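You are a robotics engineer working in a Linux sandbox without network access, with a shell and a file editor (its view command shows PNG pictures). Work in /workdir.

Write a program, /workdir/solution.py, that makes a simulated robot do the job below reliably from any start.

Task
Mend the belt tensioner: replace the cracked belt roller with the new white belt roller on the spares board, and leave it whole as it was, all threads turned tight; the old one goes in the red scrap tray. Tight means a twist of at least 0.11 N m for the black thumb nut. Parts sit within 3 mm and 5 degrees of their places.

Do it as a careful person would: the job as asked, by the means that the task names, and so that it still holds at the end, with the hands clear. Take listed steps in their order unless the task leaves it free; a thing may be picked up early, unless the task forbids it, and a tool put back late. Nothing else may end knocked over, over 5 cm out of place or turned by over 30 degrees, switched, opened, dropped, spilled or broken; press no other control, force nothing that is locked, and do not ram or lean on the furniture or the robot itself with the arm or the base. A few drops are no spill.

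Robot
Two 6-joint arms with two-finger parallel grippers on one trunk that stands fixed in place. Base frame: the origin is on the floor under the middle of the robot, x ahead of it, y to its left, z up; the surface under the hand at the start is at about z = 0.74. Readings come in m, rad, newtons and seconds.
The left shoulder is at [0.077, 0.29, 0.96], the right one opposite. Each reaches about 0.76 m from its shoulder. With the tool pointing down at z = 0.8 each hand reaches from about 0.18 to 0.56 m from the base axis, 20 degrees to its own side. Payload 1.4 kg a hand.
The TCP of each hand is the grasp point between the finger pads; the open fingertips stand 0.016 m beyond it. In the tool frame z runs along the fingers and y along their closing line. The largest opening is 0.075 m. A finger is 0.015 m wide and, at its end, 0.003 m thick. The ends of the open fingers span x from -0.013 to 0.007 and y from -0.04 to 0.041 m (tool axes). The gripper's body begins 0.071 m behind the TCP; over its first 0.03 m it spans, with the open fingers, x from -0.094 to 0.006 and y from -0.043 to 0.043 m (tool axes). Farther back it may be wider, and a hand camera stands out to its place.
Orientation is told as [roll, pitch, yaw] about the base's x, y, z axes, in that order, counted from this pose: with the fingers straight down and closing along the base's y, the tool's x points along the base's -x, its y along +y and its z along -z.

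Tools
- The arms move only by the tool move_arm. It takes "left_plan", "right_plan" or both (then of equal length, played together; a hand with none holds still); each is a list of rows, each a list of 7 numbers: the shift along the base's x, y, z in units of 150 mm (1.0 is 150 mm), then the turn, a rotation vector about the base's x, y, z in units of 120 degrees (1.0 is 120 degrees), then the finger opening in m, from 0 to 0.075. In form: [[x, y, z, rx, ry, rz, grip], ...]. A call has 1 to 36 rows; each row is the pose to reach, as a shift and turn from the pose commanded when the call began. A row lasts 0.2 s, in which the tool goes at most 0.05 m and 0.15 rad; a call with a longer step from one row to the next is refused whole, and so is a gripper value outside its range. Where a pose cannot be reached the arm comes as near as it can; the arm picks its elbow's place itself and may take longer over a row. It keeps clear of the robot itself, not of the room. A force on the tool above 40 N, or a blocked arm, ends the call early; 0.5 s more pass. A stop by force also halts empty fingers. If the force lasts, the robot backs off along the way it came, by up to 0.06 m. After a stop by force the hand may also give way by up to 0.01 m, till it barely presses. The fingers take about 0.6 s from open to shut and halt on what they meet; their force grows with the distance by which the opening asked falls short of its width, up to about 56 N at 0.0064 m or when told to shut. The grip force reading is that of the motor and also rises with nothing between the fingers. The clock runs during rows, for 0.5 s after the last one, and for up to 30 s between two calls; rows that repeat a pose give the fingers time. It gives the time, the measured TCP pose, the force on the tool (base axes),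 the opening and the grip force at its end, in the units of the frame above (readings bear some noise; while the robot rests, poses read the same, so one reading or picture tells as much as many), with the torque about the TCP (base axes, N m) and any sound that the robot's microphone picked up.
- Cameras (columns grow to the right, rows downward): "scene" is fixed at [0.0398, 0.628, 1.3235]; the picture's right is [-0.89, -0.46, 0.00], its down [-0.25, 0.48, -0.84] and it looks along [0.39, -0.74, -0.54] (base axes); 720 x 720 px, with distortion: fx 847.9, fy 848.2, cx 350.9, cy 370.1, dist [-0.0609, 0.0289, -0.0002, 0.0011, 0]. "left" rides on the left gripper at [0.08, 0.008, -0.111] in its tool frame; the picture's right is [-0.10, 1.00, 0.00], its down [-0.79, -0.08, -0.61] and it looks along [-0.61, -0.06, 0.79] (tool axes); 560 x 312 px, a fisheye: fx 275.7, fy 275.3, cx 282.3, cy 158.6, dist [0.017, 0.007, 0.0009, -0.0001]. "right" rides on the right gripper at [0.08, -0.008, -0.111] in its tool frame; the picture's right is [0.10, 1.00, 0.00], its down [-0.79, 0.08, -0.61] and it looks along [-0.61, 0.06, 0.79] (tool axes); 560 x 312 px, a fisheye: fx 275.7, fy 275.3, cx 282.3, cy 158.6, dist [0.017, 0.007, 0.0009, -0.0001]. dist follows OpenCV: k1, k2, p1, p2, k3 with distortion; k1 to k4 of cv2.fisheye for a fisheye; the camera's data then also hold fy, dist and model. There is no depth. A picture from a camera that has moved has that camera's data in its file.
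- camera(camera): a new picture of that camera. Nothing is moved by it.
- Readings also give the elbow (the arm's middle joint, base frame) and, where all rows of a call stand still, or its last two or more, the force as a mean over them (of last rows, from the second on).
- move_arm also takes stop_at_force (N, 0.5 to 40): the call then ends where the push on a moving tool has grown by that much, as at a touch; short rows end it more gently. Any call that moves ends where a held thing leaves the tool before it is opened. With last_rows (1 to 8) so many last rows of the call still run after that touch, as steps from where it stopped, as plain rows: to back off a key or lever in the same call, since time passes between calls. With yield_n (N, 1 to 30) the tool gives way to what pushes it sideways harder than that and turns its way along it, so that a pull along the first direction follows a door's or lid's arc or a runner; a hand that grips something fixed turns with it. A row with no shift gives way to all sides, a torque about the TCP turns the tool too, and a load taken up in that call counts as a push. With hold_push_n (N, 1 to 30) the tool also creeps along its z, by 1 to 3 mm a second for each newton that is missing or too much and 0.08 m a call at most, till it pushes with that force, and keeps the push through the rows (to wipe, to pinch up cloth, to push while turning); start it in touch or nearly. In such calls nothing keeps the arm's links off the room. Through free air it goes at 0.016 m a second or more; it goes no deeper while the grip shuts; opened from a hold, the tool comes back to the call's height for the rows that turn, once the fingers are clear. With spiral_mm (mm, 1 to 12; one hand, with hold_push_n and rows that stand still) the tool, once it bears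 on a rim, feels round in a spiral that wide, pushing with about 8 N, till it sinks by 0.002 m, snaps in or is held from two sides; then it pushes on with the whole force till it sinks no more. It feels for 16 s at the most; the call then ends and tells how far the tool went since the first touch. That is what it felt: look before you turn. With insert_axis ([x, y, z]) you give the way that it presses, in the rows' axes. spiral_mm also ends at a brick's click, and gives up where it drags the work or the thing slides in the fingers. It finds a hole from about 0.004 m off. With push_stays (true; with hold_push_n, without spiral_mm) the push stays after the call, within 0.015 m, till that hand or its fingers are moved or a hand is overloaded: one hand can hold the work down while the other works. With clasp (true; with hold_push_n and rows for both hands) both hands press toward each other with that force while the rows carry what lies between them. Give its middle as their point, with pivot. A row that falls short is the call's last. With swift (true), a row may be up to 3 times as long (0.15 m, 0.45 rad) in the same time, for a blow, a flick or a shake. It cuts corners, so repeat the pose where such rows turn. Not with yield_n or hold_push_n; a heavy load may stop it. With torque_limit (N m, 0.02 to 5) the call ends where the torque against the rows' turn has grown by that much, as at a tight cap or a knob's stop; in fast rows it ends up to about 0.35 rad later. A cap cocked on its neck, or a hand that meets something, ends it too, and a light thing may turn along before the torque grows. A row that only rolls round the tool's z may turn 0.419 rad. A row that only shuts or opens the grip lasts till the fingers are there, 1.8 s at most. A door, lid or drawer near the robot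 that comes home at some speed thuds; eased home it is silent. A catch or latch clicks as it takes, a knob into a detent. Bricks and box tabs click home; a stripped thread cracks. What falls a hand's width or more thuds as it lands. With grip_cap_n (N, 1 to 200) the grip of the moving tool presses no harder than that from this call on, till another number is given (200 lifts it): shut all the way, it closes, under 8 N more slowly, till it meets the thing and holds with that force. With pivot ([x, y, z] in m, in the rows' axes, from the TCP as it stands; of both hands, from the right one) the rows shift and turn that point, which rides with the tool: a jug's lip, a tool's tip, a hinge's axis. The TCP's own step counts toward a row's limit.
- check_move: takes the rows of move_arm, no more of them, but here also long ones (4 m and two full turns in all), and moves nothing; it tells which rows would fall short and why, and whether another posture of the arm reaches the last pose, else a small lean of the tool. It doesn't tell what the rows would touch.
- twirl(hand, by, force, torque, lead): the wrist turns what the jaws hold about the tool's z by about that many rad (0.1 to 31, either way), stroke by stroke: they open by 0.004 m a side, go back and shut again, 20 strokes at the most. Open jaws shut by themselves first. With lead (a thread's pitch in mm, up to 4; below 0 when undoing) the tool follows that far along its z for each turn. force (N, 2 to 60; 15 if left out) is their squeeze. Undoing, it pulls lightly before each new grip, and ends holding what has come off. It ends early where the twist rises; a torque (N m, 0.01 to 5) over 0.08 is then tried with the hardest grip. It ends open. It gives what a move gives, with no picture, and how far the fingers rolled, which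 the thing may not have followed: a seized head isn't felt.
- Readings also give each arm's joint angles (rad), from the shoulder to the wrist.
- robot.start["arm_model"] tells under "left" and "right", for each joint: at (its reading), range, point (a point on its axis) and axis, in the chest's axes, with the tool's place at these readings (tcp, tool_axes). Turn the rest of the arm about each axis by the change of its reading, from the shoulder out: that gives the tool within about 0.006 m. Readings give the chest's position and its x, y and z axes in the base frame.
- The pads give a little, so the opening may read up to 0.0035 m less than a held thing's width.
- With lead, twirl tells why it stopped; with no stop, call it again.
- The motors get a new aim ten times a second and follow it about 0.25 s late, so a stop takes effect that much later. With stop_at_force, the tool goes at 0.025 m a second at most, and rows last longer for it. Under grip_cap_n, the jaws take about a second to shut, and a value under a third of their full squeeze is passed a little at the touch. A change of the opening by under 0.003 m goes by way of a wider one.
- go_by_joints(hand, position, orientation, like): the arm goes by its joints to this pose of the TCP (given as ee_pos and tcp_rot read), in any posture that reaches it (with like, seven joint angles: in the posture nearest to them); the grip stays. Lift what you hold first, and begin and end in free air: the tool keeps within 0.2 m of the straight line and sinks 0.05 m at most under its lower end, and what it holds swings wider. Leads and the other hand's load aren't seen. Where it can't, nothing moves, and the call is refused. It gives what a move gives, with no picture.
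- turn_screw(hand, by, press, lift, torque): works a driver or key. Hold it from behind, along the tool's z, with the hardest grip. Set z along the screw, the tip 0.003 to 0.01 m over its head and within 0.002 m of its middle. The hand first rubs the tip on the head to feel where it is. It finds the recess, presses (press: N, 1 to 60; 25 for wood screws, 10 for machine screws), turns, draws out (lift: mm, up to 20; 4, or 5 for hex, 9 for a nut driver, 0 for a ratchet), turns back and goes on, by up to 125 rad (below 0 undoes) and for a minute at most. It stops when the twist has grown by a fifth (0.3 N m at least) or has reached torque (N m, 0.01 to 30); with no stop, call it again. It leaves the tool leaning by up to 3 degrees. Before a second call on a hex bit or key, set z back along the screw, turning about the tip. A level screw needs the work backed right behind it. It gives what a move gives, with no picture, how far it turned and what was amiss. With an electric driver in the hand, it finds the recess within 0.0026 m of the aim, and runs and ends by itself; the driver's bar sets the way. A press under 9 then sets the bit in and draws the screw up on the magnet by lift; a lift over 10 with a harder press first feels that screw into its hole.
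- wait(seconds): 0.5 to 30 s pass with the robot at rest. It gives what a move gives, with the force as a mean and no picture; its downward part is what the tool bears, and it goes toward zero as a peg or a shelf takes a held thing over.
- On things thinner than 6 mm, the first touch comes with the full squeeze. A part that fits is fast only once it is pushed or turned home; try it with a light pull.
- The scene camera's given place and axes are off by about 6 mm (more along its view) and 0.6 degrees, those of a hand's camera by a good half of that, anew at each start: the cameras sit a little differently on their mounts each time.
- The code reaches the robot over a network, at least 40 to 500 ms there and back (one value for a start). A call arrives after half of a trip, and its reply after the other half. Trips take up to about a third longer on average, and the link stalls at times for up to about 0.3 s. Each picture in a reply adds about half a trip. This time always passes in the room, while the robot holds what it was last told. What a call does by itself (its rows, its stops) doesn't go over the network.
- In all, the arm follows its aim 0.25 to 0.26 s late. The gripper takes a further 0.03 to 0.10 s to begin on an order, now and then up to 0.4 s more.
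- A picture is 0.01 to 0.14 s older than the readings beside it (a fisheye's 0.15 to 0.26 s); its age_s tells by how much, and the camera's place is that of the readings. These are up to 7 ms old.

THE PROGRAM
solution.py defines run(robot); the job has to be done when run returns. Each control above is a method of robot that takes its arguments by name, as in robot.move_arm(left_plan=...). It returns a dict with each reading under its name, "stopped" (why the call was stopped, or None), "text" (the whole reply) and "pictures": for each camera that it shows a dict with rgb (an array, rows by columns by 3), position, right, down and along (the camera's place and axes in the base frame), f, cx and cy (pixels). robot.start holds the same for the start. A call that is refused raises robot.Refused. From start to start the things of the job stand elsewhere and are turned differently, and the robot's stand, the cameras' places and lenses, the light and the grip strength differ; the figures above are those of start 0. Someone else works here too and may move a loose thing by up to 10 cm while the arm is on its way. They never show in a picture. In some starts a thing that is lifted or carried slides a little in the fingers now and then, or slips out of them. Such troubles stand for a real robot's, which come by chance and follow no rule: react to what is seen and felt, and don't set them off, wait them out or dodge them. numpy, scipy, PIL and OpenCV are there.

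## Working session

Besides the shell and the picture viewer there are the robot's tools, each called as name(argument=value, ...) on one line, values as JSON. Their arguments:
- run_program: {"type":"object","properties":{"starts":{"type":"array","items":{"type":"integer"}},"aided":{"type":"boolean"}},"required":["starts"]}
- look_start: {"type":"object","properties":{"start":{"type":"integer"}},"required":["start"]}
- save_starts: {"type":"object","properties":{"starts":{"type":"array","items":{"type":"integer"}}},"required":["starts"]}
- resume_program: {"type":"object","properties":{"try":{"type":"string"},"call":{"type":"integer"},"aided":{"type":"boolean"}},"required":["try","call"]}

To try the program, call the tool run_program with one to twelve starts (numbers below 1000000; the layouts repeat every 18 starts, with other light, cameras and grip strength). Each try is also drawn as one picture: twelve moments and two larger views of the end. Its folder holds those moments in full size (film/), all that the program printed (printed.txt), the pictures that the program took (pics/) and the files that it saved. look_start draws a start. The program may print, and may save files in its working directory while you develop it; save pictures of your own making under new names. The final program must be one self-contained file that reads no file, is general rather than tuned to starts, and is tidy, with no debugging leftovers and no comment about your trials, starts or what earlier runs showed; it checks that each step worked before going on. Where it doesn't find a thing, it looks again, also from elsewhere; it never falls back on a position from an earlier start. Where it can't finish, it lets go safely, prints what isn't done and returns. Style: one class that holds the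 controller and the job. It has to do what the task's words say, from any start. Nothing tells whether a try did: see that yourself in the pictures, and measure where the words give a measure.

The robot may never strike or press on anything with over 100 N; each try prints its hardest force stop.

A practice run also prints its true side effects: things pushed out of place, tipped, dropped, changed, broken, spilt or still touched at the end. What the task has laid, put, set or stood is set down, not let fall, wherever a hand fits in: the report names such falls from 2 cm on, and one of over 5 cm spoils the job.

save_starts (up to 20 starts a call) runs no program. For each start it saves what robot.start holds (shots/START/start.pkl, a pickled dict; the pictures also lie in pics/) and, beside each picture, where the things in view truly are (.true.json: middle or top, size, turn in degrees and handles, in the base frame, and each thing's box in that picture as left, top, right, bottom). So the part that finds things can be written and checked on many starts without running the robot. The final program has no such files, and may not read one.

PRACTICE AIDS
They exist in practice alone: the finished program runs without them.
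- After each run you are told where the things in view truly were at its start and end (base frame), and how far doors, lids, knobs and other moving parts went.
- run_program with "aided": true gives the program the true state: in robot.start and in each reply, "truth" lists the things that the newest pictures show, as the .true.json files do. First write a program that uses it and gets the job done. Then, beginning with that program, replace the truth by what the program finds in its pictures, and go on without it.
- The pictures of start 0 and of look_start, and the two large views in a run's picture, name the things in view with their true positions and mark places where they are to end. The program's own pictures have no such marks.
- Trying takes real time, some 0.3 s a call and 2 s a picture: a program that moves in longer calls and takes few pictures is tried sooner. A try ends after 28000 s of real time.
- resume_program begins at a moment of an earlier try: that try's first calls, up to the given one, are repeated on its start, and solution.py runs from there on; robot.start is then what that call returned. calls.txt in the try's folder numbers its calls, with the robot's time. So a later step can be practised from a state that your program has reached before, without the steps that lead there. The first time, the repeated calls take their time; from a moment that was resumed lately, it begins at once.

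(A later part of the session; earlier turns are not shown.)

```bash
cd /workdir && sed -n 527,940p solution.py
```

```text
class Mender:
    def __init__(self, robot):
        self.robot, self.reading = robot, robot.start
        self.hands = [self.make_hand("left", 1, np.s_[4:22]), self.make_hand("right", -1, np.s_[22:40])]
        # The tensioner's place and heading, followed by the errors of the two arms.
        self.estimate = np.r_[0, 0, TABLE_Z, 0, np.zeros(36)]
        self.doubt = np.diag(np.r_[0, 0, 0.005, 0, ARM_SPREAD, ARM_SPREAD] ** 2)
        self.heading_known = False
        self.stack = {}    # the heights of the parts on the post
        self.places = {}   # the poses of all other things
        self.bare = np.zeros(MAP_X.shape, bool)
        self.clearance = np.ones(MAP_X.shape)   # from whatever else stands on the table
        self.tight = False

    def make_hand(self, name, side, terms):
        model = self.reading["arm_model"][name]
        chest = frame(np.transpose(self.reading["chest axes"]), self.reading["chest position"])
        axes = np.array(model["axis"])[JOINTS] @ chest[:3, :3].T
        tool_axes = Rotation.from_matrix(np.transpose(model["tool_axes"])).as_matrix()
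        chain = SimpleNamespace(axes=axes / norm(axes, axis=1, keepdims=True),
                                points=carry(chest, model["point"])[JOINTS],
                                zero=np.array(model["at"])[JOINTS],
                                tool=chest @ frame(tool_axes, model["tcp"]))
        hand = SimpleNamespace(name=name, side=side, terms=terms, chain=chain,
                               limits=np.array(model["range"])[JOINTS], opening=FULLY_OPEN,
                               mount=None, tint=None, held=None, grip=None, parked=False, balked=[])
        hand.command = hand.last_fix = self.read(hand)
        return hand

    # ------------------------------------------------------------ where things are

    def read(self, hand):
        """The tool's pose as the motors tell it."""
        axes = Rotation.from_euler("xyz", self.reading[f"{hand.name}_tcp_rot"]).as_matrix()
        return frame(axes @ FINGERS_DOWN, self.reading[f"{hand.name}_ee_pos"])

    def joints(self, hand):
        return np.array(self.reading[f"{hand.name}_joint angles"])[JOINTS]

    def width(self, hand):
        return self.reading[f"{hand.name}_gripper_width"]

    def twist(self, hand):
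        return self.reading[f"{hand.name}_torque"][2]

    def correction(self, hand, joints, change=0):
        """What takes the pose that is read at these joint angles to the true one."""
        offset, scale, rest = (self.estimate + change)[hand.terms].reshape(3, 6)
        true = forward(hand.chain, joints + offset + scale * (joints - hand.chain.zero))[0]
        return moved(true, rest) @ inv(forward(hand.chain, joints)[0])

    def tool(self, hand):
        return self.correction(hand, self.joints(hand)) @ self.read(hand)

    def solve(self, hand, goal):
        """The joint readings at which the tool is truly at the goal, and by how much it misses."""
        offset, scale, _ = self.estimate[hand.terms].reshape(3, 6)
        zero = hand.chain.zero
        joints, miss = backward(hand.chain, goal, zero)
        return zero + (joints - offset - zero) / (1 + scale), miss

    def aim(self, hand, goal):
        return inv(self.correction(hand, self.solve(hand, goal)[0])) @ goal

    @property
    def table(self):
        return self.estimate[2]

    def tensioner(self, change=0):
        x, y, z, heading = (self.estimate + change)[:4]
        return frame(turn(heading * UP), [x, y, z])

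    def on_post(self, height):
        return self.tensioner() @ frame(origin=[POST_X, 0, height])

    def pose_of(self, thing):
        return self.on_post(self.stack[thing]) if thing in self.stack else self.places[thing]

    def held_height(self, hand):
        """How high above the table the held part's underside is."""
        return (self.tool(hand) @ hand.grip)[2, 3] - self.table

    def holds(self, hand, part):
        return -0.005 < self.width(hand) - HOLDS[part].width < 0.003

    def obstacles(self):
        """Every known solid on the table, with the pose of the thing that it belongs to."""
        things = {TENSIONER: self.tensioner(), **self.places}
        return [(solid, pose) for thing, pose in things.items()
                for solid in (TRAY_WALLS if thing is TRAY else thing.solids) if solid.top > solid.bottom]

    def room(self):
        """How far each cell of the map is from the known things."""
        cells = np.dstack([MAP, np.zeros(MAP_X.shape)])
        return np.min([distance_beside(solid, carry(inv(place), cells))
                       for solid, place in self.obstacles()], axis=0)

    def in_tray(self, part):
        if part not in self.places or TRAY not in self.places:
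            return False
        middle = carry(inv(self.places[TRAY]) @ self.places[part], part.patch.top / 2 * UP)
        return distance_beside(TRAY.patch, middle) < -0.01

    # ------------------------------------------------------------ moving

    def play(self, hand, poses, opening=None, **options):
        """Command the arm through these poses. Tells whether it was stopped on the way."""
        hand.opening = hand.opening if opening is None else opening
        for first in range(0, len(poses), 36):
            batch = poses[first:first + 36]
            rows = [[*(gap(pose, hand.command) / ROW_UNITS).tolist(), hand.opening] for pose in batch]
            self.reading = self.robot.move_arm(**{f"{hand.name}_plan": rows}, **options)
            stopped = self.reading["stopped"] or "out of reach" in self.reading["text"]
            hand.command = self.read(hand) if stopped else batch[-1]
            if stopped:
                return True
        return False

    def check_hold(self, hand):
        if hand.held and not self.holds(hand, hand.held):
            raise Setback(f"the {hand.held.name} slipped out of the fingers")

    def move(self, hand, goals, opening=None, pace=0.03, lag=ORIGIN, rest=3, **options):
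        """Take the tool through these true poses and let it come to rest."""
        poses = [hand.command]
        for goal in goals:
            poses += line(poses[-1], frame(origin=lag) @ self.aim(hand, goal), pace)
        stopped = self.play(hand, poses[1:] + poses[-1:] * rest, opening, **options)
        self.check_hold(hand)
        if stopped and not options:
            hand.balked.append(goals[-1])
            raise Setback(f"the {hand.name} arm was stopped")
        return stopped

    def lag(self, hand):
        return hand.command[:3, 3] - self.read(hand)[:3, 3]

    def glide(self, hand, goal):
        """Go slowly over the goal and down to it, making up for how far the soft arm trails its command."""
        over = raised(goal, max(0, self.tool(hand)[2, 3] - goal[2, 3]))
        self.move(hand, [over, goal], pace=0.006, lag=self.lag(hand))

    def travel(self, hand, goal, opening=None):
        """Go to the goal above everything on the table, with the other arm out of the way."""
        for other in self.hands:
            if other is not hand:
                self.park(other)
        self.cross(hand, goal, opening)

    def cross(self, hand, goal, opening=None):
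        hand.parked = False
        start, end = (raised(pose, max(0, self.table + TRAVEL_HEIGHT - pose[2, 3]))
                      for pose in (self.tool(hand), goal))
        # Halfway between the joint angles, so that the wrist turns the way that is open to it.
        halfway = forward(hand.chain, (self.joints(hand) + self.solve(hand, goal)[0]) / 2)[0]
        halfway[:3, 3] = (start[:3, 3] + end[:3, 3]) / 2
        self.move(hand, [start, halfway, end, goal], opening)
        if norm(self.lag(hand)) > 0.008 and self.strain(hand, goal) < np.inf:
            hand.command = self.read(hand)

    def hover(self, goal):
        """A pose drawn back from the goal along the fingers, from which the camera sees it well."""
        above = raised(goal, 0.03)
        return above @ frame(origin=max(0, self.table + TRAVEL_HEIGHT - above[2, 3]) / above[2, 2] * UP)

    def station(self, hand, x, y, height, lean, heading):
        """A pose above the table, leaning a little more where the wrist does not bend so far."""
        place = [x, hand.side * y, self.table + height]
        poses = [frame(hand_axes(lean + more * DEG, hand.side * heading), place) for more in (0, 5, 10)]
        return next((pose for pose in poses if self.strain(hand, pose) < np.inf), poses[0])

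    def park(self, hand):
        if not hand.parked:
            self.cross(hand, self.station(hand, *PARKING))
            hand.parked = True

    def press(self, hand, rows, force, **options):
        """Push down with this force, or pull up if it is negative, and then ease off."""
        way = -np.sign(force)
        options.update(insert_axis=[0, 0, way], hold_push_n=abs(force))
        if not self.play(hand, [hand.command] * rows, **options):
            # The push leaves the command beyond what was told; a stop sets it to the reading.
            easing = [raised(hand.command, -way * 0.001 * k) for k in range(1, 7)]
            self.play(hand, easing, stop_at_force=0.5)
            hand.command = self.read(hand)
        self.check_hold(hand)

    def clamp(self, hand, part, force=None):
        """Shut the fingers on the part, which centres it between them, and note how it sits."""
        seen, middle = inv(self.tool(hand)) @ self.pose_of(part), HOLDS[part].height * UP
        axes = hand_axes(np.arctan2(-seen[0, 2], -seen[2, 2]), 0).T
        hand.grip = frame(axes, carry(seen, middle) * [1, 0, 1] - axes @ middle)
        self.play(hand, [hand.command], 0.0, grip_cap_n=force or HOLDS[part].force)
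        if not self.holds(hand, part):
            self.play(hand, [hand.command] * 3)
        if not self.holds(hand, part):
            self.release(hand, part)
            raise Setback(f"the fingers missed the {part.name}")

    def release(self, hand, part):
        hand.held = None
        self.play(hand, [hand.command], HOLDS[part].opening)

    # ------------------------------------------------------------ planning

    def facing(self, hand, pose, swing):
        """A round part's pose, spun so that it heads away from the arm's base by the swing."""
        x, y = pose[:2, 3] - hand.chain.points[0, :2]
        return frame(swivel(UP, pose[:3, 2]) @ turn((np.arctan2(y, x) + swing) * UP), pose[:3, 3])

    def strain(self, hand, goal):
        """How awkward a pose is for the arm; infinite if it is out of reach."""
        joints, miss = self.solve(hand, goal)
        links = np.diff(forward(hand.chain, joints)[2][1:4], axis=0)
        stretch = norm(links.sum(0)) / norm(links, axis=1).sum()
        room = min((joints - hand.limits[:, 0]).min(), (hand.limits[:, 1] - joints).min())
        if miss > 0.001 or stretch > 0.975 or room < 0.08:
            return np.inf
        read, _, points = forward(hand.chain, joints)
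        stand = min((carry(read, hand_points(FULLY_OPEN))[:, ::2] - STAND).max(1).min(),
                    points[3, 0] - STAND[0] - 0.02)
        balked = sum(np.exp(-norm(gap(goal, pose) / np.repeat([0.04, 0.3], 3))) for pose in hand.balked)
        return (np.exp((stretch - 0.94) / 0.025) + 2 * np.exp(-room / 0.15) + 2 * np.exp(-stand / 0.012)
                + 0.2 * joints[-1] ** 2 + 10 * balked)

    def crowding(self, part, pose, tool):
        """How near a hand round the part comes to other things; infinite if it would touch them."""
        points = hand_points(HOLDS[part].opening)
        margins = 0.08 * norm(points - GRASP_POINT, axis=1) - 0.004
        points, middle = carry(tool, points), carry(pose, part.patch.top / 2 * UP)
        gaps = [(points[:, 2] - min(pose[2, 3], middle[2] - 0.005) - margins).min()]
        for solid, place in self.obstacles():
            local = carry(inv(place), np.vstack([points, middle]))
            beside = distance_beside(solid, local)
            if beside[-1] > 0 and place[2, 3] + solid.top > pose[2, 3]:
                over = np.maximum(local[:-1, 2] - solid.top, 0)
                gaps.append((np.hypot(np.maximum(beside[:-1], 0), over) - margins.clip(0.002)).min())
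        if min(gaps) < 0:
            return np.inf
        cells = ((points[:, :2] - MAP[0, 0]) / CELL).astype(int).clip(0, np.subtract(MAP_X.shape, 1))
        gaps.append((self.clearance[tuple(cells.T)] + 0.4 * (points[:, 2] - self.table)).min())
        return 2 * np.exp(-gaps[0] / 0.004) + 4 * np.exp(-min(gaps[1:]) / 0.01)

    def cost(self, hand, part, pose, grip, swing):
        """The cost of having the part in this grip at this pose, with the hand swung so far."""
        pose = self.facing(hand, pose, swing)
        tool = pose @ inv(grip)
        cost = self.crowding(part, pose, tool)
        for height in (0, 0.04):
            if cost < np.inf:
                cost += self.strain(hand, raised(tool, height)) / 2
        return cost + ((np.pi - slant(tool) - 10 * DEG) / (25 * DEG)) ** 2

    def best_swing(self, hand, part, pose, grip):
        return min((self.cost(hand, part, pose, grip, swing), swing) for swing in SWINGS[::2])

    def plan_carry(self, part, goal):
        """The hand, grip and swing with which to pick the part up so that it can be put at the goal."""
        plans = []
        for hand in self.hands:
            for grip in (grip_on(part, lean) for lean in LEANS):
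                cost, swing = self.best_swing(hand, part, self.pose_of(part), grip)
                if cost < np.inf:
                    plans.append((cost + self.best_swing(hand, part, goal, grip)[0], hand, grip, swing))
        cost, *plan = min(plans, key=lambda plan: plan[0], default=[np.inf])
        return plan if cost < np.inf else None

    def plan_strokes(self, hands, grips):
        """The hand, the grip and the range of swings with which to turn the nut on the post."""
        plans = []
        for hand in hands:
            for grip in grips:
                costs = [self.cost(hand, NUT, self.on_post(NUT_SEAT), grip, swing) for swing in SWINGS]
                plans += [(np.mean(costs[first:first + span + 1]) + 30 / span, hand, grip,
                           SWINGS[first], SWINGS[first + span])
                          for span in range(3, 14) for first in range(len(SWINGS) - span)]
        cost, *plan = min(plans, key=lambda plan: plan[0])
        if cost == np.inf:
            raise Setback("no hand can turn the thumb nut where it is")
        return plan

    def free_spot(self, hand, part, grip):
        """A bare place on the table that this hand reaches, and if possible the other one too."""
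        room = np.minimum(self.room(), distance_transform_edt(self.bare) * CELL)
        costs = (norm(MAP - self.on_post(0)[:2, 3], axis=2) / 0.1 + 8 * np.exp(-room / 0.03))[::10, ::10]
        costs[room[::10, ::10] < 0.035] = np.inf
        spots = []
        for index in np.argsort(costs, axis=None)[:40]:
            spot = frame(origin=[*MAP[::10, ::10].reshape(-1, 2)[index], self.table])
            cost = costs.flat[index] + self.best_swing(hand, part, spot, grip)[0]
            others = [self.cost(other, part, spot, grip_on(part, 20 * DEG), 0) for other in self.hands]
            spots.append((cost + min(max(others), 3) / 2, spot))
        cost, spot = min(spots, key=lambda spot: spot[0])
        if cost == np.inf:
            raise Setback(f"there is no room to put the {part.name} down")
        return spot

    # ------------------------------------------------------------ seeing

    def shoot(self, hand):
        view = make_view(self.robot.camera(camera=hand.name)["pictures"][hand.name])
        view.hand, view.joints, view.read = hand, self.joints(hand), self.read(hand)
        view.opening, view.pose = self.width(hand), inv(view.read) @ view.pose
        return view

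    def calibrate(self, hand, views):
        """Find from the open fingers how the camera sits on the hand, and how it tints the table."""
        sights = [fit_fingers(view, hand.side) for view in views]
        steps = [gap(sight.pose, np.eye(4)) for sight in sights if sight.quality > 0.7]
        if not steps:
            raise Setback(f"the {hand.name} camera does not show its fingers")
        hand.mount = inv(moved(np.eye(4), np.median(steps, axis=0))) @ views[0].pose
        maps = [mapped(view, view.rgb, self.table) for view in map(self.placed, views)]
        hand.tint = np.median(np.vstack([tints(rgb[shown & WORK_AREA]) for rgb, shown in maps]), axis=0)

    def placed(self, shot):
        """The shot as a view from its true place, with the hand left out."""
        tool = self.correction(shot.hand, shot.joints) @ shot.read
        view = altered(shot, pose=tool @ shot.hand.mount, tool=tool)
        return blinded(view, [carry(tool, points) for points in (*finger_corners(view.opening), BODY)])

    def develop(self, shot):
        """The placed view, with a note of the colour that the table has in it."""
        view = self.placed(shot)
        rgb, shown = mapped(view, view.rgb, self.table)
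        off = norm(tints(rgb[shown]) - shot.hand.tint, axis=1)
        return altered(view, table=np.median(rgb[shown][off < off.min() + 0.05], axis=0))

    def unobstructed(self, view, thing, pose):
        """The view without the held part and without whatever stands before a thing at this pose."""
        hand, hulls = view.hand, []
        if hand.held:
            hulls += hulls_of(hand.held.solids, view.tool @ hand.grip)
        middle = carry(pose, thing.patch.top * UP)
        for solid, place in self.obstacles():
            foot = carry(inv(place), middle)
            eye = carry(inv(place), view.pose[:3, 3])
            nearer = distance_beside(solid, eye) < norm((eye - foot)[:2]) - 0.01
            if thing is not TENSIONER and thing not in self.stack and nearer \
                    and distance_beside(solid, foot) > 0.005 and solid.top > 0.01 \
                    and place is not self.places.get(thing):
                hulls += hulls_of([solid], place)
        return blinded(view, hulls)

    def sight_tensioner(self, view, slide):
        view = self.unobstructed(view, TENSIONER, self.tensioner())
        return fit_thing(view, TENSIONER, self.tensioner(), spread_of(0.02, 0.02, 0.1), slide)

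    def fix(self, shot, slide):
        """Refine the arm's errors and the tensioner's place from a shot. Tells whether it was seen."""
        hand, view = shot.hand, self.placed(shot)
        sight = self.sight_tensioner(view, slide)
        if sight.quality < 0.55 or sight.count < 60:
            return False
        read = inv(self.correction(hand, shot.joints)) @ sight.pose

        def miss(change):
            return gap(self.correction(hand, shot.joints, change) @ read, self.tensioner(change),
                       PLATE.top * UP)

        step = gap(shot.read, hand.last_fix)
        way = min(1, norm(step[:3]) / 0.1 + norm(step[3:]))
        drift = np.zeros(40)
        drift[[0, 1, 3]] = np.square([0.0002, 0.0002, 0.002])
        drift[hand.terms][12:] = np.repeat([0.0005, 0.001], 3) ** 2 * (1 + 9 * way)
        ray = np.r_[sight.pose[:3, 3] - view.pose[:3, 3], ORIGIN]
        noise = (inv(sight.information) * (2 + ((1 - sight.quality) / 0.05) ** 2)
                 + np.diag(np.repeat([0.0002, 0.002], 3) ** 2) + np.outer(ray, ray) * 0.004 ** 2)
        misses = miss(0)
        rates = np.transpose([miss(1e-5 * unit) - misses for unit in np.eye(40)]) / 1e-5
        for shove in (0, 1):
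            drift[[0, 1, 3]] += shove * np.square([0.03, 0.03, 0.3])
            doubt = self.doubt + np.diag(drift)
            weight = inv(rates @ doubt @ rates.T + noise)
            if misses @ weight @ misses < 40 and (not shove or sight.quality > 0.7 and sight.count > 90):
                gain = doubt @ rates.T @ weight
                change = -gain @ misses
                self.estimate += change - gain @ (miss(change) - misses - rates @ change)
                self.doubt, hand.last_fix = doubt - gain @ rates @ doubt, shot.read
                return True
        return False

    def look(self, hand):
        """A new view, after following the held part and the tensioner in it."""
        shot = self.shoot(hand)
        if hand.held:
            self.follow_grip(self.placed(shot), hand.held)
        fixed = self.fix(shot, 10)
        return altered(self.develop(shot), fixed=fixed)

    def look_at_post(self, hand):
        view = self.look(hand)
        if not view.fixed:
            raise Setback("the tensioner is not where it was")
        return view

    def follow_grip(self, view, part):
        """Find how the held part sits now; it can slide between the pads and pivot about them."""
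        hand = view.hand
        sight = fit_thing(altered(view, pose=hand.mount), part, hand.grip,
                          np.array([0.002, 0.0005, 0.001, 0.02, 0.1, 0.02]), 10)
        if sight.quality > 0.5:
            hand.grip = sight.pose

    def sight_loose(self, view, thing, pose, slide):
        """Fit a thing that lies about. One that is nearly level stands flat."""
        view = self.unobstructed(view, thing, pose)
        spread = spread_of(0.02, 0.005, 0.3) if thing in HOLDS else spread_of(0.02, 0.001, 0.02)
        sight = fit_thing(view, thing, pose, spread, slide)
        if slant(sight.pose) < 9 * DEG:
            level = frame(swivel(sight.pose[:3, 2], UP) @ sight.pose[:3, :3], sight.pose[:3, 3])
            sight = fit_thing(view, thing, level, spread_of(0.01, 0.002, 0.002))
```

```bash
cd /workdir && sed -n 940,1343p solution.py
```

```text
            sight = fit_thing(view, thing, level, spread_of(0.01, 0.002, 0.002))
        return sight

    def sight_on_post(self, view, part, heights):
        """The best fit of a part on the post, begun at these heights, and the height that it gives."""
        def sight_at(height):
            return fit_thing(view, part, self.on_post(height), spread_of(0.0005, 0.004, 0.01))

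        sight = max(map(sight_at, heights), key=lambda sight: sight.quality)
        sight = sight_at(sight.pose[2, 3] - self.table)
        return sight, sight.pose[2, 3] - self.table

    def locate(self, view, thing, slide=0):
        """Find a thing anew, near where it is thought to be."""
        if thing in self.stack:
            if not view.fixed:
                raise Setback("the tensioner is not where it was")
            if thing is not NUT:
                return
            sight, self.stack[NUT] = self.sight_on_post(view, NUT, [self.stack[NUT]])
        else:
            sight = self.sight_loose(view, thing, self.places[thing], slide)
            self.places[thing] = sight.pose
        if sight.quality < 0.45:
            raise Setback(f"the {thing.name} is not where it was")

    def sightings(self, view, thing):
        """The good fits of a thing anywhere in the view."""
        spins = (0, np.pi / thing.headings) if thing.headings else (0,)
        for pose in candidates(view, thing, self.table):
            for start in (pose @ frame(turn(spin * UP)) for spin in spins):
                if thing is TENSIONER:
                    sight = fit_thing(view, thing, start, spread_of(0.02, 0.02, 0.1), 12)
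                else:
                    sight = self.sight_loose(view, thing, start, 8)
                if sight.quality > 0.65 and sight.count > 24 and slant(sight.pose) < 38 * DEG:
                    yield sight

    def best_sighting(self, views, thing, tolerance):
        """The place at which the views agree best that the thing is, if at least two of them do."""
        sightings = [(number, sight) for number, view in enumerate(views)
                     for sight in self.sightings(view, thing)]
        best, most = None, 0
        for seen_in, sight in sightings:
            votes = {}
            for number, other in sightings:
                step = gap(other.pose, sight.pose)
                if norm(step[:3]) < tolerance and np.cos(thing.headings * step[5]) > 0.8:
                    vote = other.quality ** 4 * min(1, other.count / 48)
                    votes[number] = max(votes.get(number, 0), vote)
            score = sum(votes.values()) + sight.quality - norm(gap(views[seen_in].pose, sight.pose)[:3])
            if len(votes) > 1 and score > most:
                best, most = sight.pose, score
        return best

    def survey(self, attempt):
        """Look over the whole table with both hands, from new places each time, and find everything."""
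        shots, nudge = [], turn(attempt * 140 * DEG * UP) @ [0.03 if attempt else 0, 0, 0]
        for hand in self.hands:
            for x, y, *rest in LOOKOUTS:
                self.travel(hand, self.station(hand, x + nudge[0], y + nudge[1], *rest), FULLY_OPEN)
                shots.append(self.shoot(hand))
            if hand.mount is None:
                self.calibrate(hand, shots[-len(LOOKOUTS):])
        self.places, self.stack = {}, {}
        pose = self.best_sighting([self.develop(shot) for shot in shots], TENSIONER, 0.04)
        if pose is None:
            raise Setback("the tensioner was not found")
        heading = np.arctan2(pose[1, 0], pose[0, 0])
        if self.heading_known and np.cos(heading - self.estimate[3]) < 0:
            heading += np.pi
        self.estimate[[0, 1, 3]] = *pose[:2, 3], heading
        self.doubt[[0, 1, 3], [0, 1, 3]] += np.square([0.05, 0.05, 0.3])
        for shot in shots:
            self.fix(shot, 25)
        views = [self.develop(shot) for shot in shots]
        bare, shown = np.sum([bare_cells(view, self.table) for view in views], axis=0)
        self.bare = bare > 0.4 * shown
        views = [blinded(view, hulls_of(TENSIONER.solids[2:], self.tensioner())) for view in views]
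        self.inspect_post()
        for thing in (TRAY, BOARD, NEW_ROLLER, OLD_ROLLER, NUT):
            pose = None if thing in self.stack else self.best_sighting(views, thing, 0.03)
            if pose is not None:
                self.places[thing] = pose
        clutter = ~self.bare & (self.room() > 0.03) & (MAP_X > self.estimate[0])
        clutter = binary_opening(clutter, iterations=5)
        self.clearance = (distance_transform_edt(~clutter) - distance_transform_edt(clutter)) * CELL

    def view_post(self):
        """Go to look at the post from close by."""
        pose = self.on_post(0.075)
        grips = [frame(origin=0.04 * UP) @ grip_on(NUT, lean) for lean in LEANS]
        _, hand, grip = min(((self.cost(hand, NUT, pose, grip, 0), hand, grip)
                             for hand in self.hands for grip in grips), key=lambda plan: plan[0])
        self.travel(hand, self.facing(hand, pose, 0) @ inv(grip), FULLY_OPEN)
        return self.look_at_post(hand)

    def find_cracked_end(self):
        """Look at the tensioner's posts in turn to tell which one bears the cracked roller."""
        for _ in range(2):
            view = self.view_post()
            if which_roller(view, self.on_post(ROLLER_SEAT)) is OLD_ROLLER:
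                self.heading_known = True
                return view
            self.estimate[3] += np.pi
        raise Setback("the cracked roller was not found")

    def inspect_post(self):
        """Find which parts are on the post, and how high they sit."""
        view = self.view_post() if self.heading_known else self.find_cracked_end()
        self.stack = {}
        nut, height = self.sight_on_post(view, NUT, np.linspace(NUT_SEAT, STUD_TOP, 3))
        if nut.quality > 0.65:
            self.stack[NUT] = height
            view = blinded(view, hulls_of(NUT.solids, nut.pose), 1)
        spool, height = max((self.sight_on_post(view, roller, np.linspace(ROLLER_SEAT, NUT_SEAT, 4))
                             for roller in ROLLERS), key=lambda found: found[0].quality)
        if spool.quality > 0.48:
            seated = height < ROLLER_SEAT + 0.003 or NUT in self.stack
            self.stack[which_roller(view, spool.pose)] = ROLLER_SEAT if seated else height

    # ------------------------------------------------------------ handling

    def approach(self, hand, part, grip, swing):
        """Bring the open fingers down round the part, looking at it on the way."""
        def around(height):
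            return self.facing(hand, self.pose_of(part), swing) @ frame(origin=height * UP) @ inv(grip)

        self.travel(hand, self.hover(around(0)), HOLDS[part].opening)
        self.locate(self.look(hand), part, 30)
        for height in (0.03, 0.018, 0):
            self.glide(hand, around(height))
            before = self.pose_of(part)
            self.locate(self.look(hand), part)
            if norm(gap(self.pose_of(part), before)[:2]) > 0.006:
                raise Setback(f"the {part.name} has moved")

    def lift(self, hand, part):
        """Draw the part in the fingers straight up, clear of whatever it stood on."""
        hand.held, axis = part, (self.tool(hand) @ hand.grip)[:3, 2]
        rise = STUD_TOP + 0.012 - self.held_height(hand) if part in self.stack else 0.02
        self.stack.pop(part, None)
        self.places.pop(part, None)
        self.glide(hand, frame(origin=rise * axis) @ self.tool(hand))
        self.look(hand)

    def pick(self, part, hand, grip, swing):
        self.approach(hand, part, grip, swing)
        self.clamp(hand, part)
        self.lift(hand, part)

    def fetch(self, part, goal):
        """Pick the part up with a hand that can take it to the goal, by way of the table if need be."""
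        for _ in range(2):
            plan = self.plan_carry(part, goal)
            if plan:
                self.pick(part, *plan)
                return plan[0]
            plan = self.plan_carry(part, self.pose_of(part))
            if not plan:
                break
            self.pick(part, *plan)
            self.set_aside(plan[0])
        raise Setback(f"the {part.name} is out of reach")

    def carrying(self, hand, pose, swing):
        """The tool's pose that has the held part at this pose."""
        return self.facing(hand, pose, swing) @ inv(hand.grip)

    def swing_for(self, hand, pose):
        cost, swing = self.best_swing(hand, hand.held, pose, hand.grip)
        if cost == np.inf:
            raise Setback(f"the {hand.held.name} cannot be put down as it is held")
        return swing

    def withdraw(self, hand):
        self.move(hand, [raised(self.tool(hand), 0.035)], pace=0.01)

    def put_down(self, hand, spot, swing):
        """Lower the held part till it stands at the spot, let go and see it there."""
        part = hand.held
        self.glide(hand, self.carrying(hand, raised(spot, 0.02), swing))
        self.look(hand)
        self.glide(hand, self.carrying(hand, raised(spot, 0.005), swing))
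        self.press(hand, 6, 3)
        if abs(self.held_height(hand) + self.table - spot[2, 3]) > 0.008:
            raise Setback(f"the {part.name} does not stand where it is put")
        self.places[part] = frame(origin=[*(self.tool(hand) @ hand.grip)[:2, 3], spot[2, 3]])
        self.release(hand, part)
        self.withdraw(hand)
        self.locate(self.look(hand), part, 10)

    def set_aside(self, hand):
        """Stand the held part on a place that is seen to be bare."""
        for _ in range(4):
            spot = self.free_spot(hand, hand.held, hand.grip)
            swing = self.swing_for(hand, spot)
            self.travel(hand, self.hover(self.carrying(hand, spot, swing)))
            view = self.look(hand)
            bare, shown = bare_cells(self.unobstructed(view, hand.held, spot), self.table, SHADE)
            near = shown & (norm(MAP - spot[:2, 3], axis=2) < 0.03)
            if (near & ~bare).sum() < 0.2 * near.sum() + 1:
                self.put_down(hand, spot, swing)
                return
            self.bare &= ~near
        raise Setback(f"there is no room to put the {hand.held.name} down")

    def depth_error(self, hand, view):
        """How far off the held part is seen along the line of sight, given that it bears on the post."""
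        height = self.held_height(hand)
        excess = np.clip(min(height - STUD_TOP, height - NUT_SEAT, key=abs), -0.0035, 0.0035)
        ray = (view.tool @ hand.grip)[:3, 3] - view.pose[:3, 3]
        return ray * excess / ray[2]

    def slip_over_stud(self, hand, swing, rim):
        """Lower the held part over the stud until its hole has passed the rim at this height.

        Where it misses, the height at which it stops corrects the aim.
        """
        axis, error = hand.grip[:3, 2], ORIGIN

        def over_stud(height):
            return self.carrying(hand, frame(origin=error) @ self.on_post(STUD_TOP + height), swing)

        self.travel(hand, over_stud(0.035))
        for slack_mm in (2, 2, 2, 3, 3, 4, 5):
            depth = 0.0017 if error.any() else 0.0025
            for height in (0.02, 0.01, 0.003):
                self.look_at_post(hand)
                self.glide(hand, over_stud(height))
            self.look_at_post(hand)
            for rows, options in ((10, {}), (3, {"spiral_mm": slack_mm + 1})):
                if norm(gap(over_stud(0), self.tool(hand), hand.grip[:3, 3])[:2]) > slack_mm / 1000:
                    break
                self.press(hand, rows, 4, **options)
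                view = self.look_at_post(hand)
                if self.held_height(hand) < rim - depth:
                    return
                error = self.depth_error(hand, view)
            self.move(hand, [raised(self.tool(hand), STUD_TOP + 0.035 - self.held_height(hand))], pace=0.006)
            if hand.grip[:3, 2] @ axis < np.cos(10 * DEG):
                raise Setback(f"the {hand.held.name} has pivoted in the fingers")
        raise Setback(f"the {hand.held.name} does not go onto the post")

    def stroke(self, hand, grip, start, end, rise=0, **options):
        """Swing the hand round the nut, following its thread."""
        swings = np.linspace(start, end, int(abs(end - start) / (6.5 * DEG)) + 2)[1:]
        if hand.opening == 0:
            heights = self.stack[NUT] + (swings - start) / (2 * np.pi) * PITCH
        else:
            heights = np.full(len(swings), self.stack[NUT])
        self.stack[NUT] = max(heights[-1], NUT_SEAT)
        return self.move(hand, [self.facing(hand, self.on_post(height + rise), swing) @ inv(grip)
                                for height, swing in zip(heights, swings)], **options)

    def regrip(self, hand, grip, start, end, force=None):
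        """Let go of the nut, swing back, see how high it is and grip it again."""
        self.release(hand, NUT)
        self.stroke(hand, grip, start, end)
        self.locate(self.look(hand), NUT)
        self.clamp(hand, NUT, force)

    # ------------------------------------------------------------ the job

    def remove_nut(self):
        hand, grip, first, last = self.plan_strokes(self.hands, [grip_on(NUT, lean) for lean in LEANS])
        self.approach(hand, NUT, grip, first)
        self.clamp(hand, NUT, LOOSENING_GRIP)
        self.tight = False
        turns_left = (THREAD_LENGTH - max(self.stack[NUT] - NUT_SEAT, 0)) / PITCH
        while turns_left > -3:
            self.stroke(hand, grip, first, last, rest=0)
            turns_left -= (last - first) / (2 * np.pi)
            if turns_left < 0 and self.comes_off(hand):
                self.lift(hand, NUT)
                self.set_aside(hand)
                return
            self.regrip(hand, grip, last, first)
        raise Setback("the thumb nut does not come off")

    def comes_off(self, hand):
        """Pull lightly at the nut and see whether it rises above its thread."""
        self.press(hand, 8, -3)
        view = self.placed(self.shoot(hand))
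        self.follow_grip(view, NUT)
        base = self.sight_tensioner(view, 10)
        nut = inv(base.pose if base.quality > 0.6 else self.tensioner()) @ view.tool @ hand.grip
        return nut[2, 3] > NUT_SEAT + THREAD_LENGTH + 0.0018

    def scrap_old_roller(self):
        def floor():
            return frame(origin=carry(self.places[TRAY], TRAY_FLOOR * UP))

        hand = self.fetch(OLD_ROLLER, floor())
        swing = self.swing_for(hand, floor())
        self.travel(hand, self.hover(self.carrying(hand, floor(), swing)))
        self.locate(self.look(hand), TRAY, 35)
        self.put_down(hand, floor(), swing)
        if not self.in_tray(OLD_ROLLER):
            raise Setback("the cracked roller is not in the tray")

    def fit_new_roller(self):
        seat = self.on_post(ROLLER_SEAT)
        hand = self.fetch(NEW_ROLLER, seat)
        self.slip_over_stud(hand, self.swing_for(hand, seat), NUT_SEAT)
        for force in (6, 8, 10):
            if self.held_height(hand) > ROLLER_SEAT + 0.004:
                self.press(hand, 12, force)
        self.release(hand, NEW_ROLLER)
        self.withdraw(hand)
        self.inspect_post()
        if self.stack.get(NEW_ROLLER) != ROLLER_SEAT:
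            raise Setback("the white roller is not on its seat")

    def start_nut(self):
        """Put the nut on the stud and turn it into its thread."""
        hand = self.fetch(NUT, self.on_post(NUT_SEAT))
        _, grip, last, first = self.plan_strokes([hand], [hand.grip])
        self.slip_over_stud(hand, first, STUD_TOP)
        self.stack[NUT] = self.held_height(hand)
        self.stroke(hand, hand.grip, first, last, rise=-0.003, rest=0)
        self.release(hand, NUT)
        self.withdraw(hand)
        self.inspect_post()
        if NUT not in self.stack:
            raise Setback("the thumb nut is not on the stud")

    def screw_nut_down(self):
        hand, grip, last, first = self.plan_strokes(self.hands, [grip_on(NUT, lean) for lean in LEANS])
        self.approach(hand, NUT, grip, first)
        self.clamp(hand, NUT)
        for _ in range(int(10 * 2 * np.pi / (first - last))):
            rise = -0.002 if self.stack[NUT] > NUT_SEAT + THREAD_LENGTH - PITCH else 0
            stopped = self.stroke(hand, grip, first, last, rise, rest=0, torque_limit=SEATING_TWIST)
            now = self.swing_of(hand, grip)
            self.regrip(hand, grip, now, first)
            if stopped and self.stack[NUT] < NUT_SEAT + 0.001 and self.tighten(hand, grip, first, last):
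                self.release(hand, NUT)
                self.withdraw(hand)
                self.tight = True
                return
        raise Setback("the thumb nut does not come tight")

    def swing_of(self, hand, grip):
        return gap(self.tool(hand) @ grip, self.facing(hand, self.on_post(0), 0))[5]

    def tighten(self, hand, grip, first, last):
        """Turn the seated nut on in small steps until it is tight. Tells whether it got so far."""
        self.stroke(hand, grip, first, first - 3 * DEG, rest=0)
        swings = np.arange(first - 3 * DEG, last, -4 * DEG)
        for start, end in zip(swings, swings[1:]):
            self.stroke(hand, grip, start, end, rest=0)
            if self.twist(hand) > TIGHT_TWIST:
                self.stroke(hand, grip, end, end - 4 * DEG, rest=0)
                return True
        self.regrip(hand, grip, swings[-1], first)
        return False

    def undone(self):
        """What is still to be done, in the order of the work."""
        fitted = self.stack.get(NEW_ROLLER) == ROLLER_SEAT
        steps = [(NUT in self.stack and not fitted, self.remove_nut, "take the thumb nut off"),
                 (not self.in_tray(OLD_ROLLER), self.scrap_old_roller, "put the cracked roller in the tray"),
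                 (not fitted, self.fit_new_roller, "fit the white roller"),
                 (NUT not in self.stack, self.start_nut, "put the thumb nut back"),
                 (not self.tight, self.screw_nut_down, "turn the thumb nut tight")]
        return [(step, words) for needed, step, words in steps if needed]

    def let_go(self):
        """Leave both hands open and empty, setting down whatever they still hold."""
        for hand in self.hands:
            if hand.held and self.holds(hand, hand.held):
                self.set_aside(hand)
            hand.held = None
            if hand.opening == 0:
                self.play(hand, [hand.command], self.width(hand) + 0.016)

    def work(self):
        """Survey the table and do what is left, until a survey shows that nothing is."""
        for attempt in range(ATTEMPTS):
            try:
                self.let_go()
                self.survey(attempt)
                if not self.undone():
                    break
                while self.undone():
                    for thing in (TRAY, *HOLDS):
                        if thing not in self.places and thing not in self.stack:
                            raise Setback(f"the {thing.name} was not found")
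                    self.undone()[0][0]()
            except (Setback, self.robot.Refused) as trouble:
                print(f"Setback: {trouble}.")
        try:
            self.let_go()
            for hand in self.hands:
                self.park(hand)
        except (Setback, self.robot.Refused) as trouble:
            print(f"The hands are not clear: {trouble}.")
        for _, words in self.undone():
            print(f"Not done: {words}.")


def run(robot):
    Mender(robot).work()
```

```bash
cd /workdir && ls runs | tail -16; for d in $(ls -d runs/030* 2>/dev/null); do echo "== $d"; ls $d | head -20; done | head -60; find runs -path '*030*' -name printed.txt | while read f; do echo "== $f"; cat "$f"; done
```

```text
029_start4810
029_start564071
029_start600013
029_start800011
030_start104170
030_start273832
030_start36347
030_start370636
030_start377647
030_start406977
030_start540665
030_start555309
030_start715863
030_start894943
030_start962453
030_start989570
== runs/030_start104170
calls.txt
film
film.png
pics
printed.txt
solution.py
== runs/030_start273832
calls.txt
film
film.png
pics
printed.txt
solution.py
== runs/030_start36347
calls.txt
film
film.png
pics
printed.txt
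solution.py
== runs/030_start370636
calls.txt
film
film.png
pics
printed.txt
solution.py
== runs/030_start377647
calls.txt
film
film.png
pics
printed.txt
solution.py
== runs/030_start406977
calls.txt
film
film.png
pics
printed.txt
solution.py
== runs/030_start540665
calls.txt
film
film.png
pics
printed.txt
solution.py
== runs/030_start555309
calls.txt
film
film.png
pics
printed.txt
solution.py
== runs/030_start715863
calls.txt
film
film.png
== runs/030_start540665/printed.txt
== runs/030_start104170/printed.txt
== runs/030_start555309/printed.txt
Setback: the white roller is not where it was.
== runs/030_start406977/printed.txt
Setback: the white roller is not where it was.
== runs/030_start36347/printed.txt
== runs/030_start273832/printed.txt
== runs/030_start962453/printed.txt
Setback: the thumb nut is not where it was.
== runs/030_start370636/printed.txt
Setback: the white roller is not where it was.
== runs/030_start989570/printed.txt
== runs/030_start377647/printed.txt
== runs/030_start894943/printed.txt
Setback: the white roller is not where it was.
== runs/030_start715863/printed.txt
```

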